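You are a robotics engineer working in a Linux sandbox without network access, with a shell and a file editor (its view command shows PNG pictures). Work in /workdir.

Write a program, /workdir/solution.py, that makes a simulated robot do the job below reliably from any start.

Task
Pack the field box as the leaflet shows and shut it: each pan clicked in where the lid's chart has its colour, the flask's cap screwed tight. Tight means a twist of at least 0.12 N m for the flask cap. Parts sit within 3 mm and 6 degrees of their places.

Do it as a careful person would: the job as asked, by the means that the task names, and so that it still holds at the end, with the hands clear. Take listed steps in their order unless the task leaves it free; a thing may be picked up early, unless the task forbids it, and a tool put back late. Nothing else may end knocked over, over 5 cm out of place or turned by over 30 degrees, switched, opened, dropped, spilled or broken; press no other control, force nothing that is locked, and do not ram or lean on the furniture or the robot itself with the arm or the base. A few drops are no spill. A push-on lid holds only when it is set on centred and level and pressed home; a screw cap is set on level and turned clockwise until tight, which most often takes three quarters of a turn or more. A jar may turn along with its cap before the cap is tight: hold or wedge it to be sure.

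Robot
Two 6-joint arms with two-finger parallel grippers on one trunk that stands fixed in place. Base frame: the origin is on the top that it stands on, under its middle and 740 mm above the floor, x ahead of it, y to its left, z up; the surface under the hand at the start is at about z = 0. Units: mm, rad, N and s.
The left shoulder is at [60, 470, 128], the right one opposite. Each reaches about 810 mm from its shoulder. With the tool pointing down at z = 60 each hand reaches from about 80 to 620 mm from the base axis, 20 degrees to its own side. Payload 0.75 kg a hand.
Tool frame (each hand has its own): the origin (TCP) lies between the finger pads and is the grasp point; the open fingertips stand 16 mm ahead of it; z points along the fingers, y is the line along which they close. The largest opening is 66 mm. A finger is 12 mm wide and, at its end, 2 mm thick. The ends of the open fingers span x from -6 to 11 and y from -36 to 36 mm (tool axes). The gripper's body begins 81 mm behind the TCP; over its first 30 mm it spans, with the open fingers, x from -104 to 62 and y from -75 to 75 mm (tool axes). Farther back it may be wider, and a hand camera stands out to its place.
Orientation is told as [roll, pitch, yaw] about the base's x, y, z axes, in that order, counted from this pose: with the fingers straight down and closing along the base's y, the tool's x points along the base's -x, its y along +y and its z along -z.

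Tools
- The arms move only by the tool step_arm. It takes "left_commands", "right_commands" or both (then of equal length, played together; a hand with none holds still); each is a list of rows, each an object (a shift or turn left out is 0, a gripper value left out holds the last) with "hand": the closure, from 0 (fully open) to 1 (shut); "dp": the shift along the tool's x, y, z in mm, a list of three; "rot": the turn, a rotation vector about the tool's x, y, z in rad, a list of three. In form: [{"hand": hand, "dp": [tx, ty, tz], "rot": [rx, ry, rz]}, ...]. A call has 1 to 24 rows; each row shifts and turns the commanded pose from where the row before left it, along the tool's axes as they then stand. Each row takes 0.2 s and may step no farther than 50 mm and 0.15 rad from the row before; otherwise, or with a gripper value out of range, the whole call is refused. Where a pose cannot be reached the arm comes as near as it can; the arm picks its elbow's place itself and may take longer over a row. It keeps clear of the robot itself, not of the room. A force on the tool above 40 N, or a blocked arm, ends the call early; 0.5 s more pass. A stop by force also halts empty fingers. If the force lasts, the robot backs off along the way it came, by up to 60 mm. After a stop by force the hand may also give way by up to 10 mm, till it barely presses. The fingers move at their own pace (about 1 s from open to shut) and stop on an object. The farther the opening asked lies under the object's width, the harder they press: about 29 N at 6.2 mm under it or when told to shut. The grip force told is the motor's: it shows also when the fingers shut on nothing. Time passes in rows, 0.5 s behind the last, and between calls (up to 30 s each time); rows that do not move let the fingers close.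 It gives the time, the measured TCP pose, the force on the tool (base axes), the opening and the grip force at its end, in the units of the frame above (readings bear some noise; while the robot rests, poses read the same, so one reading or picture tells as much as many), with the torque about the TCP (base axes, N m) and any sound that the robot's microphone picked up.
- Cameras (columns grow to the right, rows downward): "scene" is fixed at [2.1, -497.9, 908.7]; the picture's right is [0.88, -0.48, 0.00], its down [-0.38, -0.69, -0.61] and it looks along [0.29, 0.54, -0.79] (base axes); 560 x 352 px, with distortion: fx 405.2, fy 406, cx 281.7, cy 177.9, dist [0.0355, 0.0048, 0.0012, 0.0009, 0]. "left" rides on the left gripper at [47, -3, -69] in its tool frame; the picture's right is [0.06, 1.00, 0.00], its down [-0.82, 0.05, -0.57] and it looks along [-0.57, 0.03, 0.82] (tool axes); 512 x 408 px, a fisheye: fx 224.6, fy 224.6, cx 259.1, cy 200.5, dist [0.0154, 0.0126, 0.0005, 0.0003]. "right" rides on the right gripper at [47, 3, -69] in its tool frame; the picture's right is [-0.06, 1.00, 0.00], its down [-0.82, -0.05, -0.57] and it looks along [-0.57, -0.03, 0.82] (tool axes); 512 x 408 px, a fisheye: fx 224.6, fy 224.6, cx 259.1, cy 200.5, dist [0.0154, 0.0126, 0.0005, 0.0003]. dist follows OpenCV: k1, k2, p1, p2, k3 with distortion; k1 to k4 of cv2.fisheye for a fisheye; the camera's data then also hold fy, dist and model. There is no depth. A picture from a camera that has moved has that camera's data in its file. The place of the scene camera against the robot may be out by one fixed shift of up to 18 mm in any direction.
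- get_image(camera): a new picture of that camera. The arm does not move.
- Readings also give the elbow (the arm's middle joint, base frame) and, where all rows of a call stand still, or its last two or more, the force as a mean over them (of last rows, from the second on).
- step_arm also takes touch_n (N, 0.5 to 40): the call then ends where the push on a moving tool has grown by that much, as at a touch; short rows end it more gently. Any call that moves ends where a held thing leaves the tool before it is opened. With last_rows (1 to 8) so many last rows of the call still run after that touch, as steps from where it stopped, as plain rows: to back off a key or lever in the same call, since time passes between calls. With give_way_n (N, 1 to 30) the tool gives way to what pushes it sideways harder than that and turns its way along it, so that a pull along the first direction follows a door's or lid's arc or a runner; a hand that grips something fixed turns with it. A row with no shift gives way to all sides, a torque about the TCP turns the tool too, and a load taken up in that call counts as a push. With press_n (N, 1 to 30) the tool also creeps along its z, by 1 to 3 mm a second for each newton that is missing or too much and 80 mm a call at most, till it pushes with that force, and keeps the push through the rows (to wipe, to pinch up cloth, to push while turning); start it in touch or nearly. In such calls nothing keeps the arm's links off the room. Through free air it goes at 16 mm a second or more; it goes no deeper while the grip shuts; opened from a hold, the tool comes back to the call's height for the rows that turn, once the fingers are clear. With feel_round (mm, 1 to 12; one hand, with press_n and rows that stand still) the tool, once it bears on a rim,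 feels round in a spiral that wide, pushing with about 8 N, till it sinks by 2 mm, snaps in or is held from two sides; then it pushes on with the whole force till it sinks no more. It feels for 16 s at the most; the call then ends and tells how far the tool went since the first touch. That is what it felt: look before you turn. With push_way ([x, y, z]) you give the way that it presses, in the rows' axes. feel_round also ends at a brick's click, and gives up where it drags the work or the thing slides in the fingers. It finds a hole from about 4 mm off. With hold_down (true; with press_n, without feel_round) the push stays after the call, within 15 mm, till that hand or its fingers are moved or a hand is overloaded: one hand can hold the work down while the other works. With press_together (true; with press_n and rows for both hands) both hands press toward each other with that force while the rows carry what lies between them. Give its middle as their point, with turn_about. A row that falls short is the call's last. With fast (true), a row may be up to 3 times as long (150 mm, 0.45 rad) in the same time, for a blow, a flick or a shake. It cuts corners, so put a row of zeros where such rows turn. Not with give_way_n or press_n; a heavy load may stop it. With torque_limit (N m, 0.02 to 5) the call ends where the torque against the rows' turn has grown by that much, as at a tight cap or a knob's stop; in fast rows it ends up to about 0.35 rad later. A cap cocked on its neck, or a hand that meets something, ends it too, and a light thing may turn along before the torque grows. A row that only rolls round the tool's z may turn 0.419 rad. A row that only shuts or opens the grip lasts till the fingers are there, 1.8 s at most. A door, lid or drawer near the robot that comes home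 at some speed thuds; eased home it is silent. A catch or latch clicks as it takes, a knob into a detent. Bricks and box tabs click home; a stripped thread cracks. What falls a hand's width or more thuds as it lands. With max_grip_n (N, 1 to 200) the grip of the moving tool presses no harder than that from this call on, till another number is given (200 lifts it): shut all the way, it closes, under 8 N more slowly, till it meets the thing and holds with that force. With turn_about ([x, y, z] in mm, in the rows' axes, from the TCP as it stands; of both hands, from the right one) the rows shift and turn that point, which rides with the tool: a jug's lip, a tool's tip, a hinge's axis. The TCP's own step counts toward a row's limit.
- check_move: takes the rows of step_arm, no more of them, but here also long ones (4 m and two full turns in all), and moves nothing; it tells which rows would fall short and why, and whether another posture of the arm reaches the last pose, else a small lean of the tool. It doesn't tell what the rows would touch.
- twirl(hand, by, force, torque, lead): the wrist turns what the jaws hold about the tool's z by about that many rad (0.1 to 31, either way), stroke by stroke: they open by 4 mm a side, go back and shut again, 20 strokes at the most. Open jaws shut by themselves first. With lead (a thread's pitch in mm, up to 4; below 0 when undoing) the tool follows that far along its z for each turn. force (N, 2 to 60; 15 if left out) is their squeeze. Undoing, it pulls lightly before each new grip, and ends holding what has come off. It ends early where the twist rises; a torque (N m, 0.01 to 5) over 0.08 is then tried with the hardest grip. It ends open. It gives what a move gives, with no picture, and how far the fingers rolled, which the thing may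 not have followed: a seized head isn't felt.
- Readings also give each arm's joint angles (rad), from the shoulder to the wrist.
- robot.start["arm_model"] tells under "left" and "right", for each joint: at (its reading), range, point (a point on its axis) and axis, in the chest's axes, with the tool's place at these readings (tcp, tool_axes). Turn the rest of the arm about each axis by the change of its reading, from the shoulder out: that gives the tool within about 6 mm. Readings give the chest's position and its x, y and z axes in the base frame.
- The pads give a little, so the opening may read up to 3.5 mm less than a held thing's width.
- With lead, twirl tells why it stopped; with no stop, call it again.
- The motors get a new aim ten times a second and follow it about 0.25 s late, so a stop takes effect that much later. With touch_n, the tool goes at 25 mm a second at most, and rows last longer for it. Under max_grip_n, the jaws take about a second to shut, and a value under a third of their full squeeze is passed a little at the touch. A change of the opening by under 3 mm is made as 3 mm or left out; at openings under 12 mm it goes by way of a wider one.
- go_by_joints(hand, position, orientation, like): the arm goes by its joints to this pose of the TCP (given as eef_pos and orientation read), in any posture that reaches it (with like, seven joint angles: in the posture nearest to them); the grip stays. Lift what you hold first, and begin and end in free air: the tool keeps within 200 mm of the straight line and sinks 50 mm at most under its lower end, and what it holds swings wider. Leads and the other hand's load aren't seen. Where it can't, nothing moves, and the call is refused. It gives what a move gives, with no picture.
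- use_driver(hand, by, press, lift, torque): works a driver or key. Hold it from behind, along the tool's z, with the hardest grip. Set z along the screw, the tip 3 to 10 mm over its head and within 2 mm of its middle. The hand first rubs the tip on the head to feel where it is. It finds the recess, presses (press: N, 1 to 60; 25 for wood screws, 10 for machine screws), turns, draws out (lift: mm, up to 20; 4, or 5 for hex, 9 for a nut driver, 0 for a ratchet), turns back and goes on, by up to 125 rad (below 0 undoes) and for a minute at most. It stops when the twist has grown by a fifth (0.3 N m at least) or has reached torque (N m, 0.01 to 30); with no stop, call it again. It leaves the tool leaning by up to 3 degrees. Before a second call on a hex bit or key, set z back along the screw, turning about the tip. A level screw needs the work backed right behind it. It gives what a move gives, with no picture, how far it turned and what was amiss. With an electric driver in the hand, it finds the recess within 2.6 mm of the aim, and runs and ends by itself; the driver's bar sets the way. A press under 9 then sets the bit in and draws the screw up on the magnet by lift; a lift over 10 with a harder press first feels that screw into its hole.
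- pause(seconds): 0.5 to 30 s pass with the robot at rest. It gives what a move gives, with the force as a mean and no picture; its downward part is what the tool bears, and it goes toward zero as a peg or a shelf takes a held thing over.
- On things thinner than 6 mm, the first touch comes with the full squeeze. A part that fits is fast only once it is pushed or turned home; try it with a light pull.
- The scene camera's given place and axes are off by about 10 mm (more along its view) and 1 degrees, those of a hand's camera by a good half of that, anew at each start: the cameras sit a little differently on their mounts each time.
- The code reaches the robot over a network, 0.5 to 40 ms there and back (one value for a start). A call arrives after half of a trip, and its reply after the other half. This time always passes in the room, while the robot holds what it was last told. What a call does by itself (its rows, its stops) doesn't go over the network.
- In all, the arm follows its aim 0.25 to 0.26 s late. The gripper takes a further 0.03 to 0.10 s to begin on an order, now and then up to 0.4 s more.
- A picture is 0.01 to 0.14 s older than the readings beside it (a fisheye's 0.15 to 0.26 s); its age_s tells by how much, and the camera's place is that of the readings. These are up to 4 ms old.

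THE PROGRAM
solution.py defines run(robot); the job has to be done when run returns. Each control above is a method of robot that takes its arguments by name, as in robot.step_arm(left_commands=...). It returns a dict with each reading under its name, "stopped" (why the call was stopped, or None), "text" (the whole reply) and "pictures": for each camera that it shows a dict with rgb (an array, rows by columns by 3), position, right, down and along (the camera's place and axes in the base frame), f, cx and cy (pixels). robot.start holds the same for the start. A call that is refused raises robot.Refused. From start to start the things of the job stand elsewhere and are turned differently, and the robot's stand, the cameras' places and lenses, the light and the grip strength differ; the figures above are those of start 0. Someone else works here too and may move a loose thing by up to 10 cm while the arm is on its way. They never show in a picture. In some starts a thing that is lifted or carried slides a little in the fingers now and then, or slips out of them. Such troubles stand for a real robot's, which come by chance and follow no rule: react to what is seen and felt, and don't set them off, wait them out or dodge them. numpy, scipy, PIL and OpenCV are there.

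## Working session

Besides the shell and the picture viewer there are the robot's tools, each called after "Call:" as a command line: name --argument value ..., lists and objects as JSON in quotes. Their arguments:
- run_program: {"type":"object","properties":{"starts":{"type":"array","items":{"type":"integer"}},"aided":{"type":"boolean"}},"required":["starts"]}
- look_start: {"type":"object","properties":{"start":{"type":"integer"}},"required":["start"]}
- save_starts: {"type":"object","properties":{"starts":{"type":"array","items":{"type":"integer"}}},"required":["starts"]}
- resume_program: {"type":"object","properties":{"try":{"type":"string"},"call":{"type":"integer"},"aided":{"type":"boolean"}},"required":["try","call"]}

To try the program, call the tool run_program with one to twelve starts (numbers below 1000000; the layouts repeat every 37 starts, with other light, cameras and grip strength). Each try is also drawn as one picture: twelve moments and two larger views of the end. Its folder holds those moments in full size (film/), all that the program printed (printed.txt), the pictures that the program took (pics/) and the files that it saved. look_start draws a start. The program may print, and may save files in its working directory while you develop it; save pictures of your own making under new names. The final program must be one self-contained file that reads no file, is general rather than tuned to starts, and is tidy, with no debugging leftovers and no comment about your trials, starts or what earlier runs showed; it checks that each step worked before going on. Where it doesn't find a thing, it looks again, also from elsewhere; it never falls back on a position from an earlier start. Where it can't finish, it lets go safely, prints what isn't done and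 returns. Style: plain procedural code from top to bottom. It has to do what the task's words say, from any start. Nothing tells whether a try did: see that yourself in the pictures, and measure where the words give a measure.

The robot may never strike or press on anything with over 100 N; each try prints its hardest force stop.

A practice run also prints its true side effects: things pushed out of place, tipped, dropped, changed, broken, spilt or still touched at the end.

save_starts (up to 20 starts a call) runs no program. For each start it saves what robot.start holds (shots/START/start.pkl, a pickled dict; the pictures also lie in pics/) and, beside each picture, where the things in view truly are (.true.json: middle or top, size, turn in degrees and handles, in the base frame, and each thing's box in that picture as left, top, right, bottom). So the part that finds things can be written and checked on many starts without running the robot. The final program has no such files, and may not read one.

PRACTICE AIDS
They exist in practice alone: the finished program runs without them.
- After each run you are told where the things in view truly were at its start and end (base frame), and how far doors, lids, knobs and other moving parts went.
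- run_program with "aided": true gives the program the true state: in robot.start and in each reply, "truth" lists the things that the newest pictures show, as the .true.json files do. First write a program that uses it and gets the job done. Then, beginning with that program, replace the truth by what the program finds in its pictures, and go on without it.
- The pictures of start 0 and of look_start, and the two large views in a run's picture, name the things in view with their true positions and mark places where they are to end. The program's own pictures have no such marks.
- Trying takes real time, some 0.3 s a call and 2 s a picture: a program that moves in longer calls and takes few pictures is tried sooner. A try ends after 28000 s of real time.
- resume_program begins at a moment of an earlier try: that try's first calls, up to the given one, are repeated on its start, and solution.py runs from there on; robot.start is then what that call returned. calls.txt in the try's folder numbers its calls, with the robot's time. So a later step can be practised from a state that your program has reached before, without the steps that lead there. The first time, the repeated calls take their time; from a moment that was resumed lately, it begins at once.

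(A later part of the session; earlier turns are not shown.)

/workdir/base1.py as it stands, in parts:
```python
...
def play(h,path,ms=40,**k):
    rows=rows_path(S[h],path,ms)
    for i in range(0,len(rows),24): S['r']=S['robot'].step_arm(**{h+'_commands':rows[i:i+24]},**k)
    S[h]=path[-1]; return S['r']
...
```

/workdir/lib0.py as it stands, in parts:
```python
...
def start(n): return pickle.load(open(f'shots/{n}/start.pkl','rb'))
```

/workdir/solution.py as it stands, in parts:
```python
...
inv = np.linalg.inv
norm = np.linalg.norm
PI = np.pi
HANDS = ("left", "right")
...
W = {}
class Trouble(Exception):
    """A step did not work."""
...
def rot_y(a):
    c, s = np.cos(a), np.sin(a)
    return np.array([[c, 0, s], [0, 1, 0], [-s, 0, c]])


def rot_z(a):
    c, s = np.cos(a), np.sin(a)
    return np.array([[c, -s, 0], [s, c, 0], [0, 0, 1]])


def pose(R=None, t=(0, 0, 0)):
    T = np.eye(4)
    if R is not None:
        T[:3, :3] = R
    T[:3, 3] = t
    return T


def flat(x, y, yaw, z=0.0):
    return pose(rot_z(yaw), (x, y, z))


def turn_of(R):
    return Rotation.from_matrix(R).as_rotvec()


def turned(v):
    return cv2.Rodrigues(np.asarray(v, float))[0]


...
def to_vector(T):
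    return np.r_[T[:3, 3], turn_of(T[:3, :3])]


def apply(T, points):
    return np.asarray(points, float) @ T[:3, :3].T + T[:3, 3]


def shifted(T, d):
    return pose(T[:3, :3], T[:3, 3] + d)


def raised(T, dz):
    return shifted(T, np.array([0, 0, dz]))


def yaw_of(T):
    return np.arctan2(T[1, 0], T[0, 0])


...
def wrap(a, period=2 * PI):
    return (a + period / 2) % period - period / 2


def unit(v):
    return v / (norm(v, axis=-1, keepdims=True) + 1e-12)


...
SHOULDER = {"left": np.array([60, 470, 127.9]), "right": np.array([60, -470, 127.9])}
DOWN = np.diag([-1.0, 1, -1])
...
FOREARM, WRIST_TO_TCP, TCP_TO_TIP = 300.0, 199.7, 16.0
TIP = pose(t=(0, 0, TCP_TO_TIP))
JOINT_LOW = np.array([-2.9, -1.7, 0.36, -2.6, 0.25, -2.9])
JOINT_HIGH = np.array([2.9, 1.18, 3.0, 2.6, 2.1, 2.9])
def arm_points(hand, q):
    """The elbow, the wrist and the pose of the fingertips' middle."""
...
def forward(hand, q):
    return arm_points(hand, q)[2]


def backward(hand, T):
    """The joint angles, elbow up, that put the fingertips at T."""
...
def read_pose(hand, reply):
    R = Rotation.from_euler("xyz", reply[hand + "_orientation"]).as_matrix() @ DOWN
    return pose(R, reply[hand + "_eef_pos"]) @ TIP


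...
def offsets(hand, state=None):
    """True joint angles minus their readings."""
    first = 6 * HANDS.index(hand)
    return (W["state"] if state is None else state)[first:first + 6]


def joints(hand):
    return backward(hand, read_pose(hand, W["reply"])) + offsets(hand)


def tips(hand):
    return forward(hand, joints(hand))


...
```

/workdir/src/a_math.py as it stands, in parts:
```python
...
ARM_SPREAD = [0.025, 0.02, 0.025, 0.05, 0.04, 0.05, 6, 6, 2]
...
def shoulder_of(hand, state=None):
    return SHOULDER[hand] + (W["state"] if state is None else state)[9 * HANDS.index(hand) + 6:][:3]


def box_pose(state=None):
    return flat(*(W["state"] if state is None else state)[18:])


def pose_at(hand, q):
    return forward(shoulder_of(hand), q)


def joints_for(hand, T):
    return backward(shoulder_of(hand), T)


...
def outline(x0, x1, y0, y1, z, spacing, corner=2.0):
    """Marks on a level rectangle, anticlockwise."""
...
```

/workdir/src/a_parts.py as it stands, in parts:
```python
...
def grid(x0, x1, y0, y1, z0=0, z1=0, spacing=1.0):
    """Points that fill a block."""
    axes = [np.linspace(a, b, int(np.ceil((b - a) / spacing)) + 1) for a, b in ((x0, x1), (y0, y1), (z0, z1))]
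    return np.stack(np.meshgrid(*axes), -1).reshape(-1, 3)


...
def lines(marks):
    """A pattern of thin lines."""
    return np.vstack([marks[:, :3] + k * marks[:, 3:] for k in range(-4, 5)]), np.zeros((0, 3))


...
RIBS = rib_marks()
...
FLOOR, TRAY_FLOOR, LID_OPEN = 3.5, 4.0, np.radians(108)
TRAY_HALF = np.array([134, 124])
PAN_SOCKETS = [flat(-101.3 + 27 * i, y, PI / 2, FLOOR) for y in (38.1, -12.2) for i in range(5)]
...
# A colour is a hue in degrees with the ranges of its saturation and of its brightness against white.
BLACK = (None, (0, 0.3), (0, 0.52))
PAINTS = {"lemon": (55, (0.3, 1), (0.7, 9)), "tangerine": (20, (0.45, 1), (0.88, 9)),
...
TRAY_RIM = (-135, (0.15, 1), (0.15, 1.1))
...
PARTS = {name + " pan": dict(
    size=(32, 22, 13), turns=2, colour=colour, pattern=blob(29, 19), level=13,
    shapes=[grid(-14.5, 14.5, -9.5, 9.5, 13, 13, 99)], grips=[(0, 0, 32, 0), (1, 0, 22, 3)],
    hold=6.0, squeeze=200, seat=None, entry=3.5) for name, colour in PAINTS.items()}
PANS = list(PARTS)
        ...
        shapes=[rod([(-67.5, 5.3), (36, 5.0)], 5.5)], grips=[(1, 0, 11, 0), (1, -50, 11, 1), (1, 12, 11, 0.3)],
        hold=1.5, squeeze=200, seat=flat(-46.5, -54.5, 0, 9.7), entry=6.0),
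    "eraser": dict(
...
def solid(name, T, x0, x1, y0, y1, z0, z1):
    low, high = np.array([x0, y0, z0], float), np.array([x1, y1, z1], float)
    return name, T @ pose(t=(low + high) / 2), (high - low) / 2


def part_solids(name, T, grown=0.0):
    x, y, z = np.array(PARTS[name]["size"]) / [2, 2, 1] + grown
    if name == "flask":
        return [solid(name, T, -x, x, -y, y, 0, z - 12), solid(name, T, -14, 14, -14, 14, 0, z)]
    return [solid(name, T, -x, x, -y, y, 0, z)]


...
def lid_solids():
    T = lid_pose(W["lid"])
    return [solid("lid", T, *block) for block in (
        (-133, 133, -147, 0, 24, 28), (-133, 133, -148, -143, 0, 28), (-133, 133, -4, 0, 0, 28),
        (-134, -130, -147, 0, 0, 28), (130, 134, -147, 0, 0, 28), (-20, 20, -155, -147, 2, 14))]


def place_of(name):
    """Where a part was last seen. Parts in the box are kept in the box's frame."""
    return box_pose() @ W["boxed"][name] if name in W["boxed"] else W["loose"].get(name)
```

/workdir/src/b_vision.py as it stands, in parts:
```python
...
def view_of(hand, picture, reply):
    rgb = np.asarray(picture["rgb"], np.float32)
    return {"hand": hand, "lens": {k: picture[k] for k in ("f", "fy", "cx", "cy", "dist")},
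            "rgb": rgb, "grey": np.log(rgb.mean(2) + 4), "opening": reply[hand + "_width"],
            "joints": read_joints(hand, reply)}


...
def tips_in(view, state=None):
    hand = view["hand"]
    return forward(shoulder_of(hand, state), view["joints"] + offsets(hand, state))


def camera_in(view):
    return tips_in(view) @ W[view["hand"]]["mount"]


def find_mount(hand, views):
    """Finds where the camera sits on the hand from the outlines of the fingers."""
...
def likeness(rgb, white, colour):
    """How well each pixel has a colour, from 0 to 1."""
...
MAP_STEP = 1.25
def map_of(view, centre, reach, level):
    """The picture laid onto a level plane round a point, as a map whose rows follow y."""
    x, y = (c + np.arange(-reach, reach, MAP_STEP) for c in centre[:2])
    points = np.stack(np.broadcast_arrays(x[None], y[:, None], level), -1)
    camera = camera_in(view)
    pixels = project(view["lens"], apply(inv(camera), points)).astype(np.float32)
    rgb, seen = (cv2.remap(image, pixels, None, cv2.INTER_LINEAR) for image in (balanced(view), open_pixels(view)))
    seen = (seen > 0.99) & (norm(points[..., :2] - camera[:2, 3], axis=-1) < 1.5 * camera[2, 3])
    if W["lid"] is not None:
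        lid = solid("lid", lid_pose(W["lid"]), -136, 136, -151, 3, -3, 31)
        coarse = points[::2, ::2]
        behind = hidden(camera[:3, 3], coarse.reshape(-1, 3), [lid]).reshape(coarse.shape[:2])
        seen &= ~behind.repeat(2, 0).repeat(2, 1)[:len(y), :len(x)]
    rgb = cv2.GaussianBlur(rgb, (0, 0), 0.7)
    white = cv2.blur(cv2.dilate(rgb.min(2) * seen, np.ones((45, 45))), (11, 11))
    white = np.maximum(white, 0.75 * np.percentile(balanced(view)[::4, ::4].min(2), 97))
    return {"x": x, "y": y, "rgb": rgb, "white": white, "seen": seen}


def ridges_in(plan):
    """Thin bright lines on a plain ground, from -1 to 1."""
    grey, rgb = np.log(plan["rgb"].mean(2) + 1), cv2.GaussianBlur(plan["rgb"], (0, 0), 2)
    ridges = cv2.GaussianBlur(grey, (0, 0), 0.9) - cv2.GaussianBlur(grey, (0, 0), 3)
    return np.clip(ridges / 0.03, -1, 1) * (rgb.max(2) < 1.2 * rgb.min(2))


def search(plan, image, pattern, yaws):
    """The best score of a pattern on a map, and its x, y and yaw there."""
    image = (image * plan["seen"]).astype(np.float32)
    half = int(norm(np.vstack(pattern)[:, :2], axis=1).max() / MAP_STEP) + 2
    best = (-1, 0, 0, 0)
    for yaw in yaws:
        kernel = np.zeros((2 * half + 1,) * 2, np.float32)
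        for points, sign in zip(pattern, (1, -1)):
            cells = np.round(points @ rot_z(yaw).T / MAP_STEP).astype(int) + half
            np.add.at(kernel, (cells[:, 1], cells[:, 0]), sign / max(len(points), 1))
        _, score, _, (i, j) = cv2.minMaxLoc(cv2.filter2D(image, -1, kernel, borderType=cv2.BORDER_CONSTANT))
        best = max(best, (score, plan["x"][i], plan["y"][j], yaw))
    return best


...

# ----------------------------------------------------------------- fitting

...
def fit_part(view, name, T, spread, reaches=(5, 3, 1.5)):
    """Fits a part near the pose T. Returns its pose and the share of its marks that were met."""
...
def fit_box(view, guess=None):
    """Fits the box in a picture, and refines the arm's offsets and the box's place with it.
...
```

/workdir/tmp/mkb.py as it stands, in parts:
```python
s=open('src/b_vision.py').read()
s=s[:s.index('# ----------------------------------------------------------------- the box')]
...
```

View /workdir/tmp/a.png

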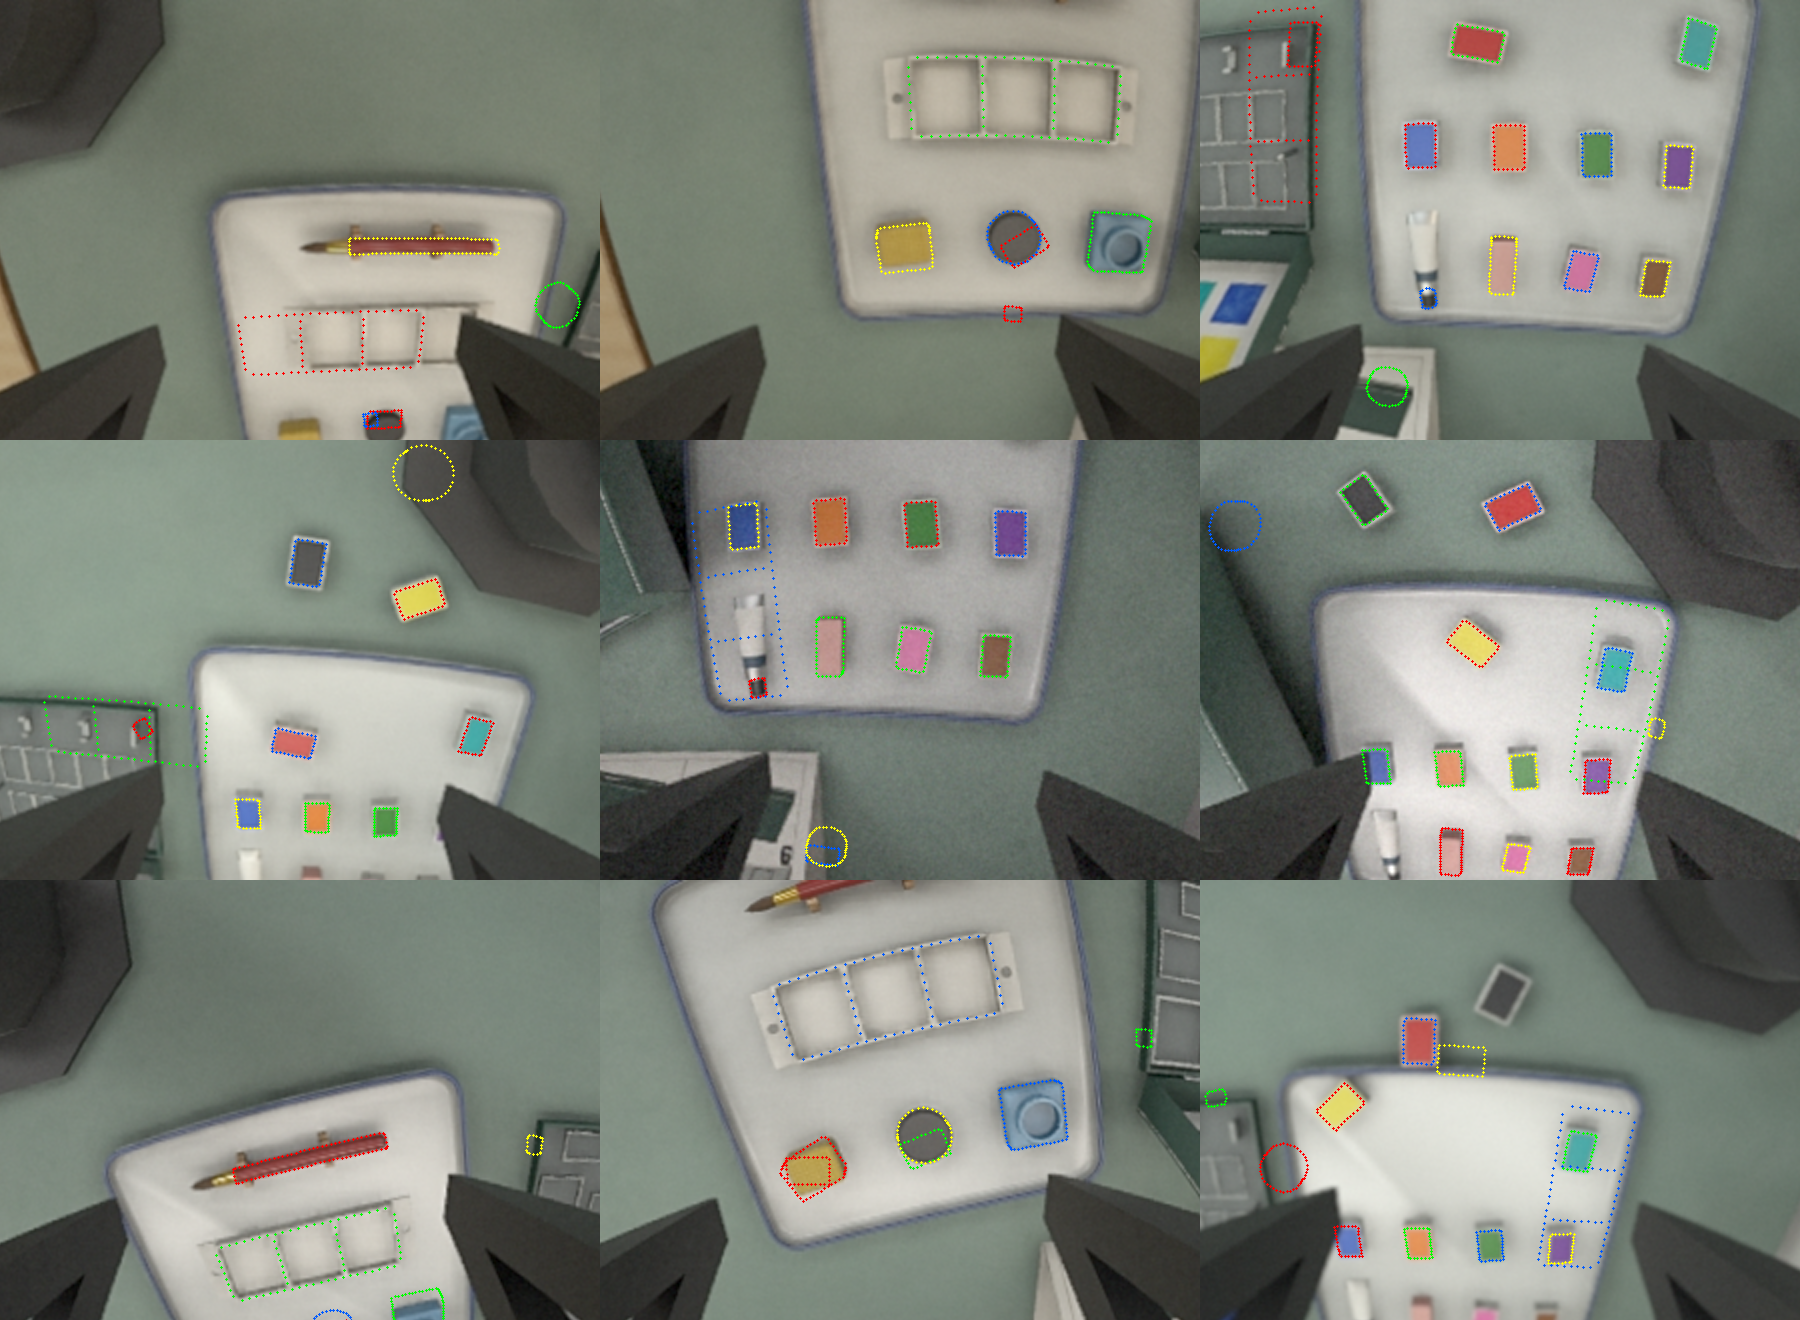

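```bash
cd /workdir; python - <<'E'
s=open('src/b_vision.py').read()
a=s.index('def search(plan'); b=s.index('# ----------------------------------------------------------------- fitting')
s=s[:a]+'''def search(plan, image, unseen, pattern, yaws):
    """For each yaw the best score of a pattern on a map with its x, y and yaw, the best first."""
    image = np.where(plan["seen"], image, unseen).astype(np.float32)
    half = int(norm(np.vstack(pattern)[:, :2], axis=1).max() / MAP_STEP) + 2
    matches = []
    for yaw in yaws:
        kernel = np.zeros((2 * half + 1,) * 2, np.float32)
        for points, sign in zip(pattern, (1, -1)):
            cells = np.round(points @ rot_z(yaw).T / MAP_STEP).astype(int) + half
            np.add.at(kernel, (cells[:, 1], cells[:, 0]), sign / max(len(points), 1))
        _, score, _, (i, j) = cv2.minMaxLoc(cv2.filter2D(image, -1, kernel, borderType=cv2.BORDER_REPLICATE))
        matches.append((score, plan["x"][i], plan["y"][j], yaw))
    return sorted(matches, reverse=True)


def search_box(view, centre, reach, yaws):
    """The x, y and yaw at which the pattern of the box's ribs matches the picture best."""
    plan = map_of(view, centre, reach, 7)
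    return search(plan, ridges_in(plan), 0, lines(RIBS), yaws)[0][1:]


def search_tray(view):
    """The score and pose of the tray under the camera."""
    plan = map_of(view, camera_in(view)[:3, 3], 260, 12)
    rim = cv2.GaussianBlur(likeness(plan["rgb"], plan["white"], TRAY_RIM), (0, 0), 1.5)
    pattern = [lines(outline(-x, x, -y, y, 0, 8, 15))[0] for x, y in (TRAY_HALF, TRAY_HALF - 8)]
    score, *place = search(plan, rim, 0, pattern, np.radians(np.arange(-90, 90, 2)))[0]
    return score, flat(*place)


def support(point):
    """The height of the table or tray at a point."""
    return TRAY_FLOOR * any((abs(apply(inv(T), point)[:2]) < TRAY_HALF).all() for T in W["trays"])


def find_part(view, plan, name):
    """How well a part is seen on a map of a picture, from 0 to 1, and its pose."""
    part, best, tried = PARTS[name], (0, None), []
    period = 2 * PI / part["turns"]
    if part["colour"] is None:
        image, unseen = ridges_in(plan), 0
    else:
        image, unseen = likeness(plan["rgb"], plan["white"], part["colour"]), 0.3
        if (image * plan["seen"]).sum() < 50:
            return best
    for score, x, y, yaw in search(plan, image, unseen, part["pattern"],
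                                   np.arange(0, period, min(0.2, 6 / part["size"][0]))):
        if score < 0.5 or len(tried) == 5 or best[0] > 0.9:
            break
        if all(np.hypot(x - a, y - b) > 10 or abs(wrap(yaw - c, period)) > 0.45 for a, b, c in tried):
            tried.append((x, y, yaw))
            T = flat(x, y, yaw, support([x, y, 0]) + part.get("rests", 0))
            T, share = fit_part(view, name, T, [5, 5, 2, 0.01, 0.01, 0.3])
            best = max(best, (0.7 * share + 0.3 * score, T), key=lambda pair: pair[0])
    return best


'''+s[b:]
s=s.replace('''    seen = (seen > 0.99) & (norm''','''    seen = (seen > 0.99) & (norm''')
open('src/b_vision.py','w').write(s)
s=open('src/a_parts.py').read()
s=s.replace('BLACK = (None, (0, 0.3), (0, 0.52))','BLACK = (None, (0, 0.17), (0, 0.52))').replace('seat=flat(-46.5, -54.5, 0, 9.7), entry=6.0)','seat=flat(-46.5, -54.5, 0, 9.7), entry=6.0, rests=8.5)')
open('src/a_parts.py','w').write(s)
E
cat > src/c_plan.py <<'E'


# ---------------------------------------------------------------- planning

OPEN_WIDTH, PAD_MIDDLE, REACH = 66.0, 3.5, 599.0


def shell(x0, x1, y0, y1, z0, z1, spacing=14):
    points = grid(x0, x1, y0, y1, z0, z1, spacing)
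    return points[(np.isclose(points, [x0, y0, z0]) | np.isclose(points, [x1, y1, z1])).any(1)]


HAND_BODY = np.vstack([shell(-20, 20, -76, 76, -113, -88), shell(38, 62, -16, 16, -108, -80),
                       shell(-116, -58, -21, 21, -155, -108), shell(-58, 25, -30, 30, -150, -113, 20),
                       shell(-35, 35, -35, 35, -240, -150, 24)])


def hand_points(opening):
    """Points on the fingers and the gripper's body, in the frame of the fingertips."""
    points = [HAND_BODY]
    for h in (0, 3, 7, 12, 18, 25, 33, 42, 52, 63, 75):
        k = min(h, 63)
        rim = grid(-1 - 0.4 * k, 9.5 + 0.35 * k, opening / 2 + 0.09 * k, opening / 2 + 2 + 0.43 * k, -h, -h, 5 + h / 4)
        points += [rim, rim * [1, -1, 1]]
    return np.vstack(points)


def obstacles(skip=()):
    """All that an arm has to keep clear of, but for the things named."""
    here, box = np.eye(4), box_pose()
    solids = [solid("table", here, -500, 900, -900, 900, -50, 0), solid("pole", here, -60, 60, -60, 60, 0, 900)]
    for base in (flat(*shoulder_of(hand)[:2], k * PI / 4) for hand in HANDS for k in range(4)):
        solids += [solid("base", base, -102, 102, -42, 42, 0, 20), solid("base", base, -74, 74, -31, 31, 0, 190)]
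    x, y = TRAY_HALF
    for T in W["trays"]:
        solids += [solid("tray", T, *block, 0, 12) for block in (
            (-x, x, -y, 7 - y), (-x, x, y - 7, y), (-x, 7 - x, -y, y), (x - 7, x, -y, y))]
    if W["trays"]:
        far = np.vstack([apply(T, grid(-x, x, -y, y, spacing=999)) for T in W["trays"]]).max(0)
        solids += [solid("leaflet", pose(rot_y(0.45), (far[0] + 8, 0, 0)), 0, 300, -260, 330, -50, 320),
                   solid("wall", here, -500, 900, far[1] + 90, 900, 0, 900)]
    if W["lid"] is not None:
        solids += [(name, T, half + 3) for name, T, half in lid_solids()]
        solids += [solid("floor", box, -133, 133, -73, 73, 0, 7)]
        solids += [solid("box", box, *block) for block in (
            (-133, 133, -73, -70.5, 0, 13), (-133, 133, 70.5, 76, 0, 15), (-133, -130.5, -73, 73, 0, 13),
            (130.5, 133, -73, 73, 0, 13), (24, 30, 9.5, 15.5, 0, 31), (-124.5, -118.5, 9.5, 15.5, 0, 31),
            (24, 27, -63, -46, 0, 17), (-120, -117, -63, -46, 0, 17),
            (-21.5, -15.5, -63.5, -45.5, 0, 16), (-77.5, -71.5, -63.5, -45.5, 0, 16))]
    for name in [*W["loose"], *W["boxed"]]:
        solids += part_solids(name, place_of(name))
    return [s for s in solids if s[0] not in skip]


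def clearances(hand, angles, points, solids):
    """For each set of joint angles, how near the points on the hand and the forearm come to a solid."""
    clouds = []
    for q in angles:
        elbow, wrist, T = arm_points(shoulder_of(hand), q)
        clouds.append(np.vstack([apply(T, points), np.linspace(elbow, wrist, 12) - [0, 0, 28]]))
    cloud = np.vstack(clouds)
    least = np.full(len(cloud), 40.0)
    for _, T, half in solids:
        near = np.flatnonzero((abs(cloud - T[:3, 3]) < abs(T[:3, :3]) @ half + 40).all(1))
        outside = abs((cloud[near] - T[:3, 3]) @ T[:3, :3]) - half
        least[near] = np.minimum(least[near], norm(np.maximum(outside, 0), axis=1) + np.minimum(outside.max(1), 0))
    return least.reshape(len(clouds), -1).min(1)


def stretch(hand, T):
    return norm(apply(T, [0, 0, -WRIST_TO_TCP - TCP_TO_TIP]) - shoulder_of(hand))


def within_reach(hand, T):
    q = joints_for(hand, T) - offsets(hand)
    return stretch(hand, T) < REACH and (q > JOINT_LOW).all() and (q < JOINT_HIGH).all()


def pose_cost(hand, T, opening, rise, solids):
    """How awkward it is to bring the fingertips down to T from `rise` above it."""
    poses = [raised(T, dz) for dz in (0, rise / 2, rise)]
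    if not all(within_reach(hand, P) for P in poses):
        return np.inf
    room = clearances(hand, [joints_for(hand, P) for P in poses], hand_points(opening), solids).min()
    if room < 0.5:
        return np.inf
    return max(0, 6 - room) ** 2 / 8 + (max(0, stretch(hand, T) - 560) / 22) ** 2


def grips_of(name):
    """The ways to hold a part: (cost, pose of the fingertips in the part's frame, width)."""
    part = PARTS[name]
    for axis, place, across, cost in part["grips"]:
        for yaw in np.arange(0, 2 * PI, PI / 6 if name == "cap" else PI) + (1 - axis) * PI / 2:
            for lean in np.radians([0, 10, -10, 20, -20, 30, -30]):
                G = pose(rot_z(yaw) @ DOWN @ rot_y(lean), (place, 0, part["hold"] + 4 * abs(np.sin(lean))))
                yield cost + (lean / 0.25) ** 2, G @ pose(t=(-PAD_MIDDLE, 0, 0)), across


def seats_of(name):
    """The poses in the box's frame in which a part is rightly packed."""
    turns = 1 if name == "cap" else PARTS[name]["turns"]
    return [W["seats"][name] @ flat(0, 0, 2 * PI * k / turns) for k in range(turns)]


def pick_options(name, T):
    """(cost, hand, grip, width) of the ways to take a part that lies at T, the best first."""
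    solids = obstacles((name, "table"))
    options = [(cost + pose_cost(hand, T @ G, across + 9, HOVER, solids) + W["failed"].get((name, hand, i), 0),
                hand, G, across, i) for hand in HANDS for i, (cost, G, across) in enumerate(grips_of(name))]
    return sorted((o for o in options if o[0] < np.inf), key=lambda o: o[0])


def seat_cost(name, hand, G, across):
    """The cost and the seat of the best way to pack a part that is held with the grip G."""
    solids = obstacles((name, "table", "floor") + (("flask",) if name == "cap" else ()))
    seats = seats_of(name)
    if name == "cap":
        seats = [seats[0] @ flat(0, 0, yaw) for yaw in np.arange(0, 2 * PI, PI / 6)]
    return min(((pose_cost(hand, raised(box_pose() @ seat @ G, 1), across + 5, PARTS[name]["entry"] + 20, solids), seat)
                for seat in seats), key=lambda pair: pair[0])


def between(hand, a, b, stride):
    """Joint angles evenly spaced from a to b, with the hand's places about `stride` apart."""
    way = max(norm(pose_at(hand, a)[:3, 3] - pose_at(hand, b)[:3, 3]), abs(b - a)[[0, 3, 4, 5]].max() * 320,
              abs(b - a)[[1, 2]].max() * 150)
    return list(np.linspace(a, b, int(way / stride) + 2)[1:])


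def at_height(hand, q, height):
    """The joint angles with the fingertips raised to a height, drawn in if that is out of reach."""
    T = pose_at(hand, q)
    T = raised(T, max(0, height - T[2, 3]))
    inward = unit((shoulder_of(hand) - T[:3, 3]) * [1, 1, 0])
    while stretch(hand, T) > REACH - 4:
        T = shifted(T, 3 * inward)
    raised_angles = joints_for(hand, T)
    raised_angles[5] = q[5] + wrap(raised_angles[5] - q[5])
    return raised_angles


def find_path(hand, start, goal, points, solids):
    """Joint angles that lead from start to goal clear of the solids, as low as they can."""
    def room_on(stops):
        path = [q for a, b in zip(stops, stops[1:]) for q in between(hand, a, b, 20)]
        places = np.array([pose_at(hand, q)[:3, 3] for q in path])
        wanted = np.minimum(20, np.min([room + 0.08 * norm(places - pose_at(hand, q)[:3, 3], axis=1) - 1.5
                                        for q, room in zip((start, goal), ends)], 0))
        return (clearances(hand, path, points, solids) - wanted).min()

    ends = np.minimum(20, clearances(hand, [start, goal], points, solids))
    routes = [[start, goal]]
    for height in (55, 80, 120, 165, 200, 240):
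        a, b = at_height(hand, start, height), at_height(hand, goal, height)
        routes += [[start, a, b, goal], [start, a, np.r_[b[:5], a[5]], b, goal], [start, a, np.r_[a[:5], b[5]], b, goal]]
    generator = np.random.default_rng(0)
    for _ in range(60):
        a, b = (at_height(hand, q, generator.uniform(100, 260)) for q in (start, goal))
        a, b = (np.clip(q + generator.normal(size=6) * [0.1, 0.1, 0.1, 0, 0.1, 0.4], JOINT_LOW, JOINT_HIGH) for q in (a, b))
        routes.append([start, a, b, goal])
    best = (-np.inf, None)
    for stops in routes:
        best = max(best, (room_on(stops), stops), key=lambda pair: pair[0])
        if best[0] >= 0:
            break
    note("path", [r is best[1] for r in routes].index(True), best[0], ends)  #dev
    if best[0] < -12:
        raise Trouble("no free way for the %s arm" % hand)
    return [q for a, b in zip(best[1], best[1][1:]) for q in between(hand, a, b, 40)]
E
cat > src/d_motion.py <<'E'


# ------------------------------------------------------------------ moving

# How far the soft joints hang below their command, and how far they trail it.
SAG = np.array([0, -0.013, -0.007, 0, 0, 0])
PLAY = np.array([0.004, 0.012, 0.010, 0.004, 0.005, 0.003])
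HOVER = 35.0


def opening_of(hand):
    return W["reply"][hand + "_width"]


def step(hand, rows, **options):
    W["reply"] = W["robot"].step_arm(**{hand + "_commands": rows}, **options)
    return W["reply"]["stopped"]


def command(hand, angles, stride=45, rest=1, **options):
    """Aims the joints at a list of angles in turn. Returns why the arm stopped early, if it did."""
    rows, aim = [], W[hand]["aim"]
    for q in angles:
        here, aim = aim, forward(SHOULDER[hand], q - offsets(hand) + SAG)
        move = to_vector(TIP @ inv(here) @ aim @ inv(TIP))
        count = int(max(norm(move[:3]) / stride, norm(move[3:]) / 0.145)) + 1
        rows += [{"dp": (turned(move[3:] * i / count).T @ move[:3] / count).tolist(),
                  "rot": (move[3:] / count).tolist()} for i in range(count)]
    rows += [{"dp": [0, 0, 0]}] * rest
    for first in range(0, len(rows), 24):
        stopped = step(hand, rows[first:first + 24], **options)
        if stopped:
            note("stopped", stopped)  #dev
            W[hand]["aim"] = read_pose(hand, W["reply"])
            return stopped
    W[hand]["aim"] = aim
    return None


def aimed_joints(hand):
    return backward(SHOULDER[hand], W[hand]["aim"]) + offsets(hand) - SAG


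def nudge(hand, change, **options):
    """Moves the joints by a small change, with as much lead as their friction takes up."""
    q = joints(hand)
    way = np.sign(change) * (abs(change) > 0.0006)
    lead = way * np.clip(way * (aimed_joints(hand) - q), 0.7 * PLAY, 2 * PLAY)
    return command(hand, [q + change + lead], **options)


def settle(hand, goal, tolerance, point=(0, 0, 0), tries=5):
    """Brings a point of the hand to where it is at the goal pose, within a sideways tolerance.

    What is left after the large joints have moved is made up by the wrist, which has less play.
    """
    scales = np.array([tolerance, tolerance, max(1.0, tolerance), 0.015, 0.015, 0.006 + 0.008 * tolerance])

    def miss(change):
        T = pose_at(hand, q + change)
        return np.r_[apply(T, point) - apply(goal, point), turn_of(T[:3, :3] @ goal[:3, :3].T)] / scales

    for attempt in range(tries + 1):
        q = joints(hand)
        note("  settle", miss(0) * scales * [1, 1, 1, 57.3, 57.3, 57.3], (aimed_joints(hand) - q) * 1e3)  #dev
        if norm(miss(0)[:2]) < 1 and abs(miss(0)[2:]).max() < 1:
            return True
        if attempt == tries:
            return False
        slopes = np.stack([(miss(d) - miss(0)) / 1e-5 for d in np.eye(6)[3:] * 1e-5], 1)
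        change = np.r_[0, 0, 0, np.linalg.lstsq(slopes * [[3], [3], [1], [1], [1], [1]], -miss(0) * [3, 3, 1, 1, 1, 1],
                                                rcond=None)[0]]
        if abs(miss(change)).max() > 0.85:
            change = wrap(joints_for(hand, goal) - q)
        if nudge(hand, change):
            return False


def carried_points(hand):
    points, held = hand_points(opening_of(hand)), W[hand]["held"]
    if held:
        x, y, z = np.array(PARTS[held[0]]["size"]) / [2, 2, 1]
        points = np.vstack([points, apply(held[1], shell(-x, x, -y, y, 0, z, 11))])
    return points


def travel(hand, goal, skip=()):
    """Takes the fingertips to a pose through free air."""
    end = joints_for(hand, goal)
    path = find_path(hand, joints(hand), end, carried_points(hand), obstacles(skip))
    last = np.sign(end - (path[-2] if len(path) > 1 else joints(hand)))
    stopped = command(hand, path[:-1] + [end + 0.5 * PLAY * last], rest=2)
    if stopped:
        raise Trouble("the %s arm was stopped on its way: %s" % (hand, stopped))


def set_fingers(hand, opening, **options):
    step(hand, [{"hand": float(np.clip(1 - opening / OPEN_WIDTH, 0, 1))}], **options)
E
cat > devlog.py <<'E'


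import pickle, time
LOG = open('log.txt', 'w')
np.set_printoptions(precision=2, suppress=True, linewidth=220)
def note(*a):
    print('%6.1f' % W['reply']['time'], *[('%.2f' % x if isinstance(x, float) else x) for x in a], file=LOG, flush=True)
def dump(name):
    pickle.dump({k: v for k, v in W.items() if k != 'robot'}, open(name + '.pkl', 'wb'))
_look = look
def look(hand):
    r = W["robot"].get_image(camera=hand); p = r["pictures"][hand]
    v = view_of(hand, p, W["reply"]); n = W['n'] = W.get('n', -1) + 1
    v['truth'] = W['truth'] = r.get('truth')
    keep = {k: x for k, x in W.items() if k not in ('robot', 'reply', 'views')}
    pickle.dump({'pic': p, 'r': {k: x for k, x in W['reply'].items() if k != 'pictures'}, 'truth': r.get('truth'), 'hand': hand, 'W': keep}, open('V_%d.pkl' % n, 'wb'))
    note('look', n, hand, tips(hand)[:3, 3])
    return v
def truth(name):
    for t in W.get('truth') or []:
        if name in t['name']:
            b = [x for x in W['truth'] if x['name'] == 'field box']
            c = apply(inv(flat(*b[0]['centre'][:2], np.radians(b[0]['yaw']))), t['centre']) if b else None
            return t['centre'], t['yaw'], t['tilt'], t['foot_top_z'], c
E
cat > exp1.py <<'E'


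def down_at(x, y, z, yaw=0.0):
    return pose(rot_z(yaw) @ DOWN, (x, y, z))

def survey_view(view, names):
    plan = map_of(view, camera_in(view)[:3, 3] + [40, 0, 0], 200, 16)
    for name in names:
        if W['quality'].get(name, 0) < 0.9:
            quality, T = find_part(view, plan, name)
            if quality > max(0.6, W['quality'].get(name, 0)):
                W['quality'][name] = quality; W['loose'][name] = T

def begin(robot):
    W.update(robot=robot, reply=robot.start, state=np.zeros(21), spread=np.diag(np.r_[ARM_SPREAD, ARM_SPREAD, 30, 30, .15] ** 2),
             lid=None, boxed={}, loose={}, trays=[], failed={}, quality={})
    views = {}
    for h in HANDS: W[h] = {'aim': read_pose(h, robot.start), 'held': None}
    def go(h, *p):
        q = joints(h); command(h, between(h, q, joints_for(h, down_at(*p)), 42), rest=2); return look(h)
    for h, L in (('right', [(210, -290, 215), (370, -290, 215)]), ('left', [(370, 330, 215), (200, 320, 215)])):
        views[h] = [go(h, *p) for p in L]
        find_mount(h, [view_of(h, robot.start['pictures'][h], robot.start)] + views[h])
    v = go('left', 250, 30, 205, -1.1)
    W['state'][18:] = search_box(v, (260, 30), 290, np.radians(np.arange(0, 360, 2.5))); W['lid'] = LID_OPEN
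    fit_box(v); note(v['fit'], W['state'][18:])
    W['trays'] = [search_tray(views['left'][1])[1], search_tray(views['right'][0])[1]]
    for v in views['left']: survey_view(v, PANS + ['tube', 'eraser'])
    note({k: (round(q, 2), W['loose'][k][:3, 3]) for k, q in W['quality'].items()})
    W['seats'] = {n: PARTS[n]['seat'] for n in PARTS}; W['seats'].update(zip(PANS, PAN_SOCKETS))
    b = box_pose()
    travel('left', b @ down_at(-40, 0, 70, PI) if within_reach('left', b @ down_at(-40, 0, 70, PI)) else b @ down_at(-40, 0, 70, 0))
    v = look('left'); fit_box(v); note(v['fit'], W['state'])

def run(robot):
    begin(robot)
    for k, name in enumerate(PANS[:6]):
        opts = [(c + sc, h, G, a, seat) for c, h, G, a, i in pick_options(name, W['loose'][name])[:12] for sc, seat in [seat_cost(name, h, G, a)]]
        c, h, G, a, seat = min(opts, key=lambda o: o[0]); note('=====', name, c, h, to_vector(G))
        set_fingers(h, a + 12, max_grip_n=200)
        travel(h, raised(W['loose'][name] @ G, HOVER))
        v = look(h); T0 = W['loose'][name]
        q, T = find_part(v, map_of(v, T0[:3, 3], 60, 17), name)
        T = min((T @ flat(0, 0, PI * i) for i in range(2)), key=lambda X: abs(wrap(yaw_of(X) - yaw_of(T0))))
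        note('seen', q, T[:3, 3], T[:3, 3] - T0[:3, 3], truth(name))
        T = flat(T[0, 3], T[1, 3], yaw_of(T), T[2, 3])
        settle(h, raised(T @ G, 10), 1.5); settle(h, T @ G, 1.2)
        set_fingers(h, 0); note('closed', opening_of(h), W['reply'][h + '_gripper_force'])
        H = inv(G); H[2, 3] = (inv(tips(h)) @ T)[2, 3]
        W[h]['held'] = (name, H); del W['loose'][name]
        nudge(h, wrap(joints_for(h, raised(tips(h), 25)) - joints(h)))
        travel(h, raised(box_pose() @ seat @ G, 18))
        for height, tol in ((7, 1.0), (5.5, 0.3), (5.5, 0.3)):
            v = look(h); T, share = fit_part(v, name, tips_in(v) @ W[h]['held'][1], [1, 3, 1.5, .03, .02, .03], (3, 2, 1))
            H = inv(tips_in(v)) @ T; W[h]['held'] = (name, H); S = fit_box(v)
            note('hand', share, to_vector(G @ H) * [1, 1, 1, 57.3, 57.3, 57.3], 'box', v['fit'], 'off', to_vector(inv(seat) @ S @ H) * [1, 1, 1, 57.3, 57.3, 57.3], truth(name))
            goal = tips_in(v) @ inv(S) @ seat @ pose(t=[[0, 0, 0], [0, 0, 0], [0, 1.0, 0], [0, 0, 0], [1.5, 0, 0], [0, 0, 0]][k]) @ inv(H)
            settle(h, raised(goal, height), tol, H[:3, 3], 6)
        for z in (3, 1, -0.5, -2, -3.5):
            nudge(h, wrap(joints_for(h, raised(goal, z)) - joints(h)), rest=2)
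            note('down', z, to_vector(inv(goal @ H) @ tips(h) @ H)[:3], W['reply'].get(h + '_mean force'), W['reply']['stopped'], [l for l in W['reply']['text'].split('\n') if 'sound' in l.lower() or 'click' in l.lower()])
        if k == 0: note(W['reply']['text'], list(W['reply']))
        v = look(h); T, share = fit_part(v, name, tips_in(v) @ H, [1, 3, 1.5, .03, .02, .03], (3, 2, 1)); H = inv(tips_in(v)) @ T; S = fit_box(v)
        note('pressed', to_vector(G @ H)[:3], to_vector(inv(seat) @ S @ H) * [1, 1, 1, 57.3, 57.3, 57.3] if S is not None else None, truth(name))
        nudge(h, wrap(joints_for(h, raised(goal, 1)) - joints(h)))
        set_fingers(h, a + 6); W[h]['held'] = None
        nudge(h, wrap(joints_for(h, raised(tips(h), 30)) - joints(h)), rest=2)
        v = look(h); S = fit_box(v); B = tips_in(v) @ inv(S); T, share = fit_part(v, name, B @ seat, [2, 2, 2, .1, .1, .1], (3, 2, 1))
        note('after', share, to_vector(inv(B @ seat) @ T) * [1, 1, 1, 57.3, 57.3, 57.3], truth(name))
        W['boxed'][name] = seat
E
cat > mk.sh <<'E'
cat src/[a-d]_*.py devlog.py "$@" > solution.py
E
sh mk.sh exp1.py; python -c "import solution"
```

```text
(no output)
```

Call:
run_program --starts '[34]' --aided true

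```text
start 34: the program crashed; ended at 46 s after 24 calls; force stops 0; side effects: fb box is still touched; fb lemon is still touched; picture: runs/011_start34/film.png
truly, at the start (base frame, mm): field box middle [259.0, 21.0, 16.0], turned -88.0 degrees; white gouache tube middle [384.0, 227.0, 12.0], turned -87.0 degrees; water flask middle [370.0, -191.0, 18.0], turned -87.0 degrees; pocket sponge middle [379.0, -340.0, 15.0], turned -82.0 degrees; pink eraser middle [384.0, 282.0, 12.0], turned 0.0 degrees; pocket brush middle [204.0, -275.0, 18.0], turned -87.0 degrees; mixing insert middle [280.0, -271.0, 10.0], turned -87.0 degrees; lemon pan middle [118.0, 336.0, 7.0], turned -93.0 degrees; tangerine pan middle [300.0, 282.0, 11.0], turned -86.0 degrees; vermilion pan middle [101.0, 271.0, 7.0], turned -106.0 degrees; opera pan middle [384.0, 338.0, 11.0], turned -96.0 degrees; mauve pan middle [300.0, 394.0, 11.0], turned -84.0 degrees; azure pan middle [300.0, 226.0, 11.0], turned -89.0 degrees; lagoon pan middle [216.0, 394.0, 11.0], turned -94.0 degrees; leaf green pan middle [300.0, 338.0, 11.0], turned -82.0 degrees; earth brown pan middle [384.0, 394.0, 11.0], turned -87.0 degrees
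truly, at the end (base frame, mm): field box middle [336.0, 0.0, 16.0], turned -79.0 degrees; white gouache tube middle [384.0, 227.0, 12.0], turned -87.0 degrees; water flask middle [370.0, -191.0, 18.0], turned -87.0 degrees; pocket sponge middle [379.0, -340.0, 15.0], turned -82.0 degrees; pink eraser middle [384.0, 282.0, 12.0], turned 0.0 degrees; pocket brush middle [204.0, -275.0, 18.0], turned -87.0 degrees; mixing insert middle [280.0, -271.0, 10.0], turned -87.0 degrees; lemon pan middle [309.0, 113.0, 26.0], turned -88.0 degrees; tangerine pan middle [300.0, 282.0, 11.0], turned -86.0 degrees; vermilion pan middle [101.0, 271.0, 7.0], turned -106.0 degrees; opera pan middle [384.0, 338.0, 11.0], turned -96.0 degrees; mauve pan middle [300.0, 394.0, 11.0], turned -84.0 degrees; azure pan middle [300.0, 226.0, 11.0], turned -89.0 degrees; leaf green pan middle [300.0, 338.0, 11.0], turned -82.0 degrees; earth brown pan middle [384.0, 394.0, 11.0], turned -87.0 degrees; flask cap middle [375.0, -266.0, 10.0], turned 93.0 degrees
Traceback (most recent call last):
  File "solution.py", line 1095, in run
    note('hand', share, to_vector(G @ H) * [1, 1, 1, 57.3, 57.3, 57.3], 'box', v['fit'], 'off', to_vector(inv(seat) @ S @ H) * [1, 1, 1, 57.3, 57.3, 57.3], truth(name))
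                                                                                                          ~~~~~~~~~~^~~
ValueError: matmul: Input operand 1 does not have enough dimensions (has 0, gufunc core with signature (n?,k),(k,m?)->(n?,m?) requires 1)
```

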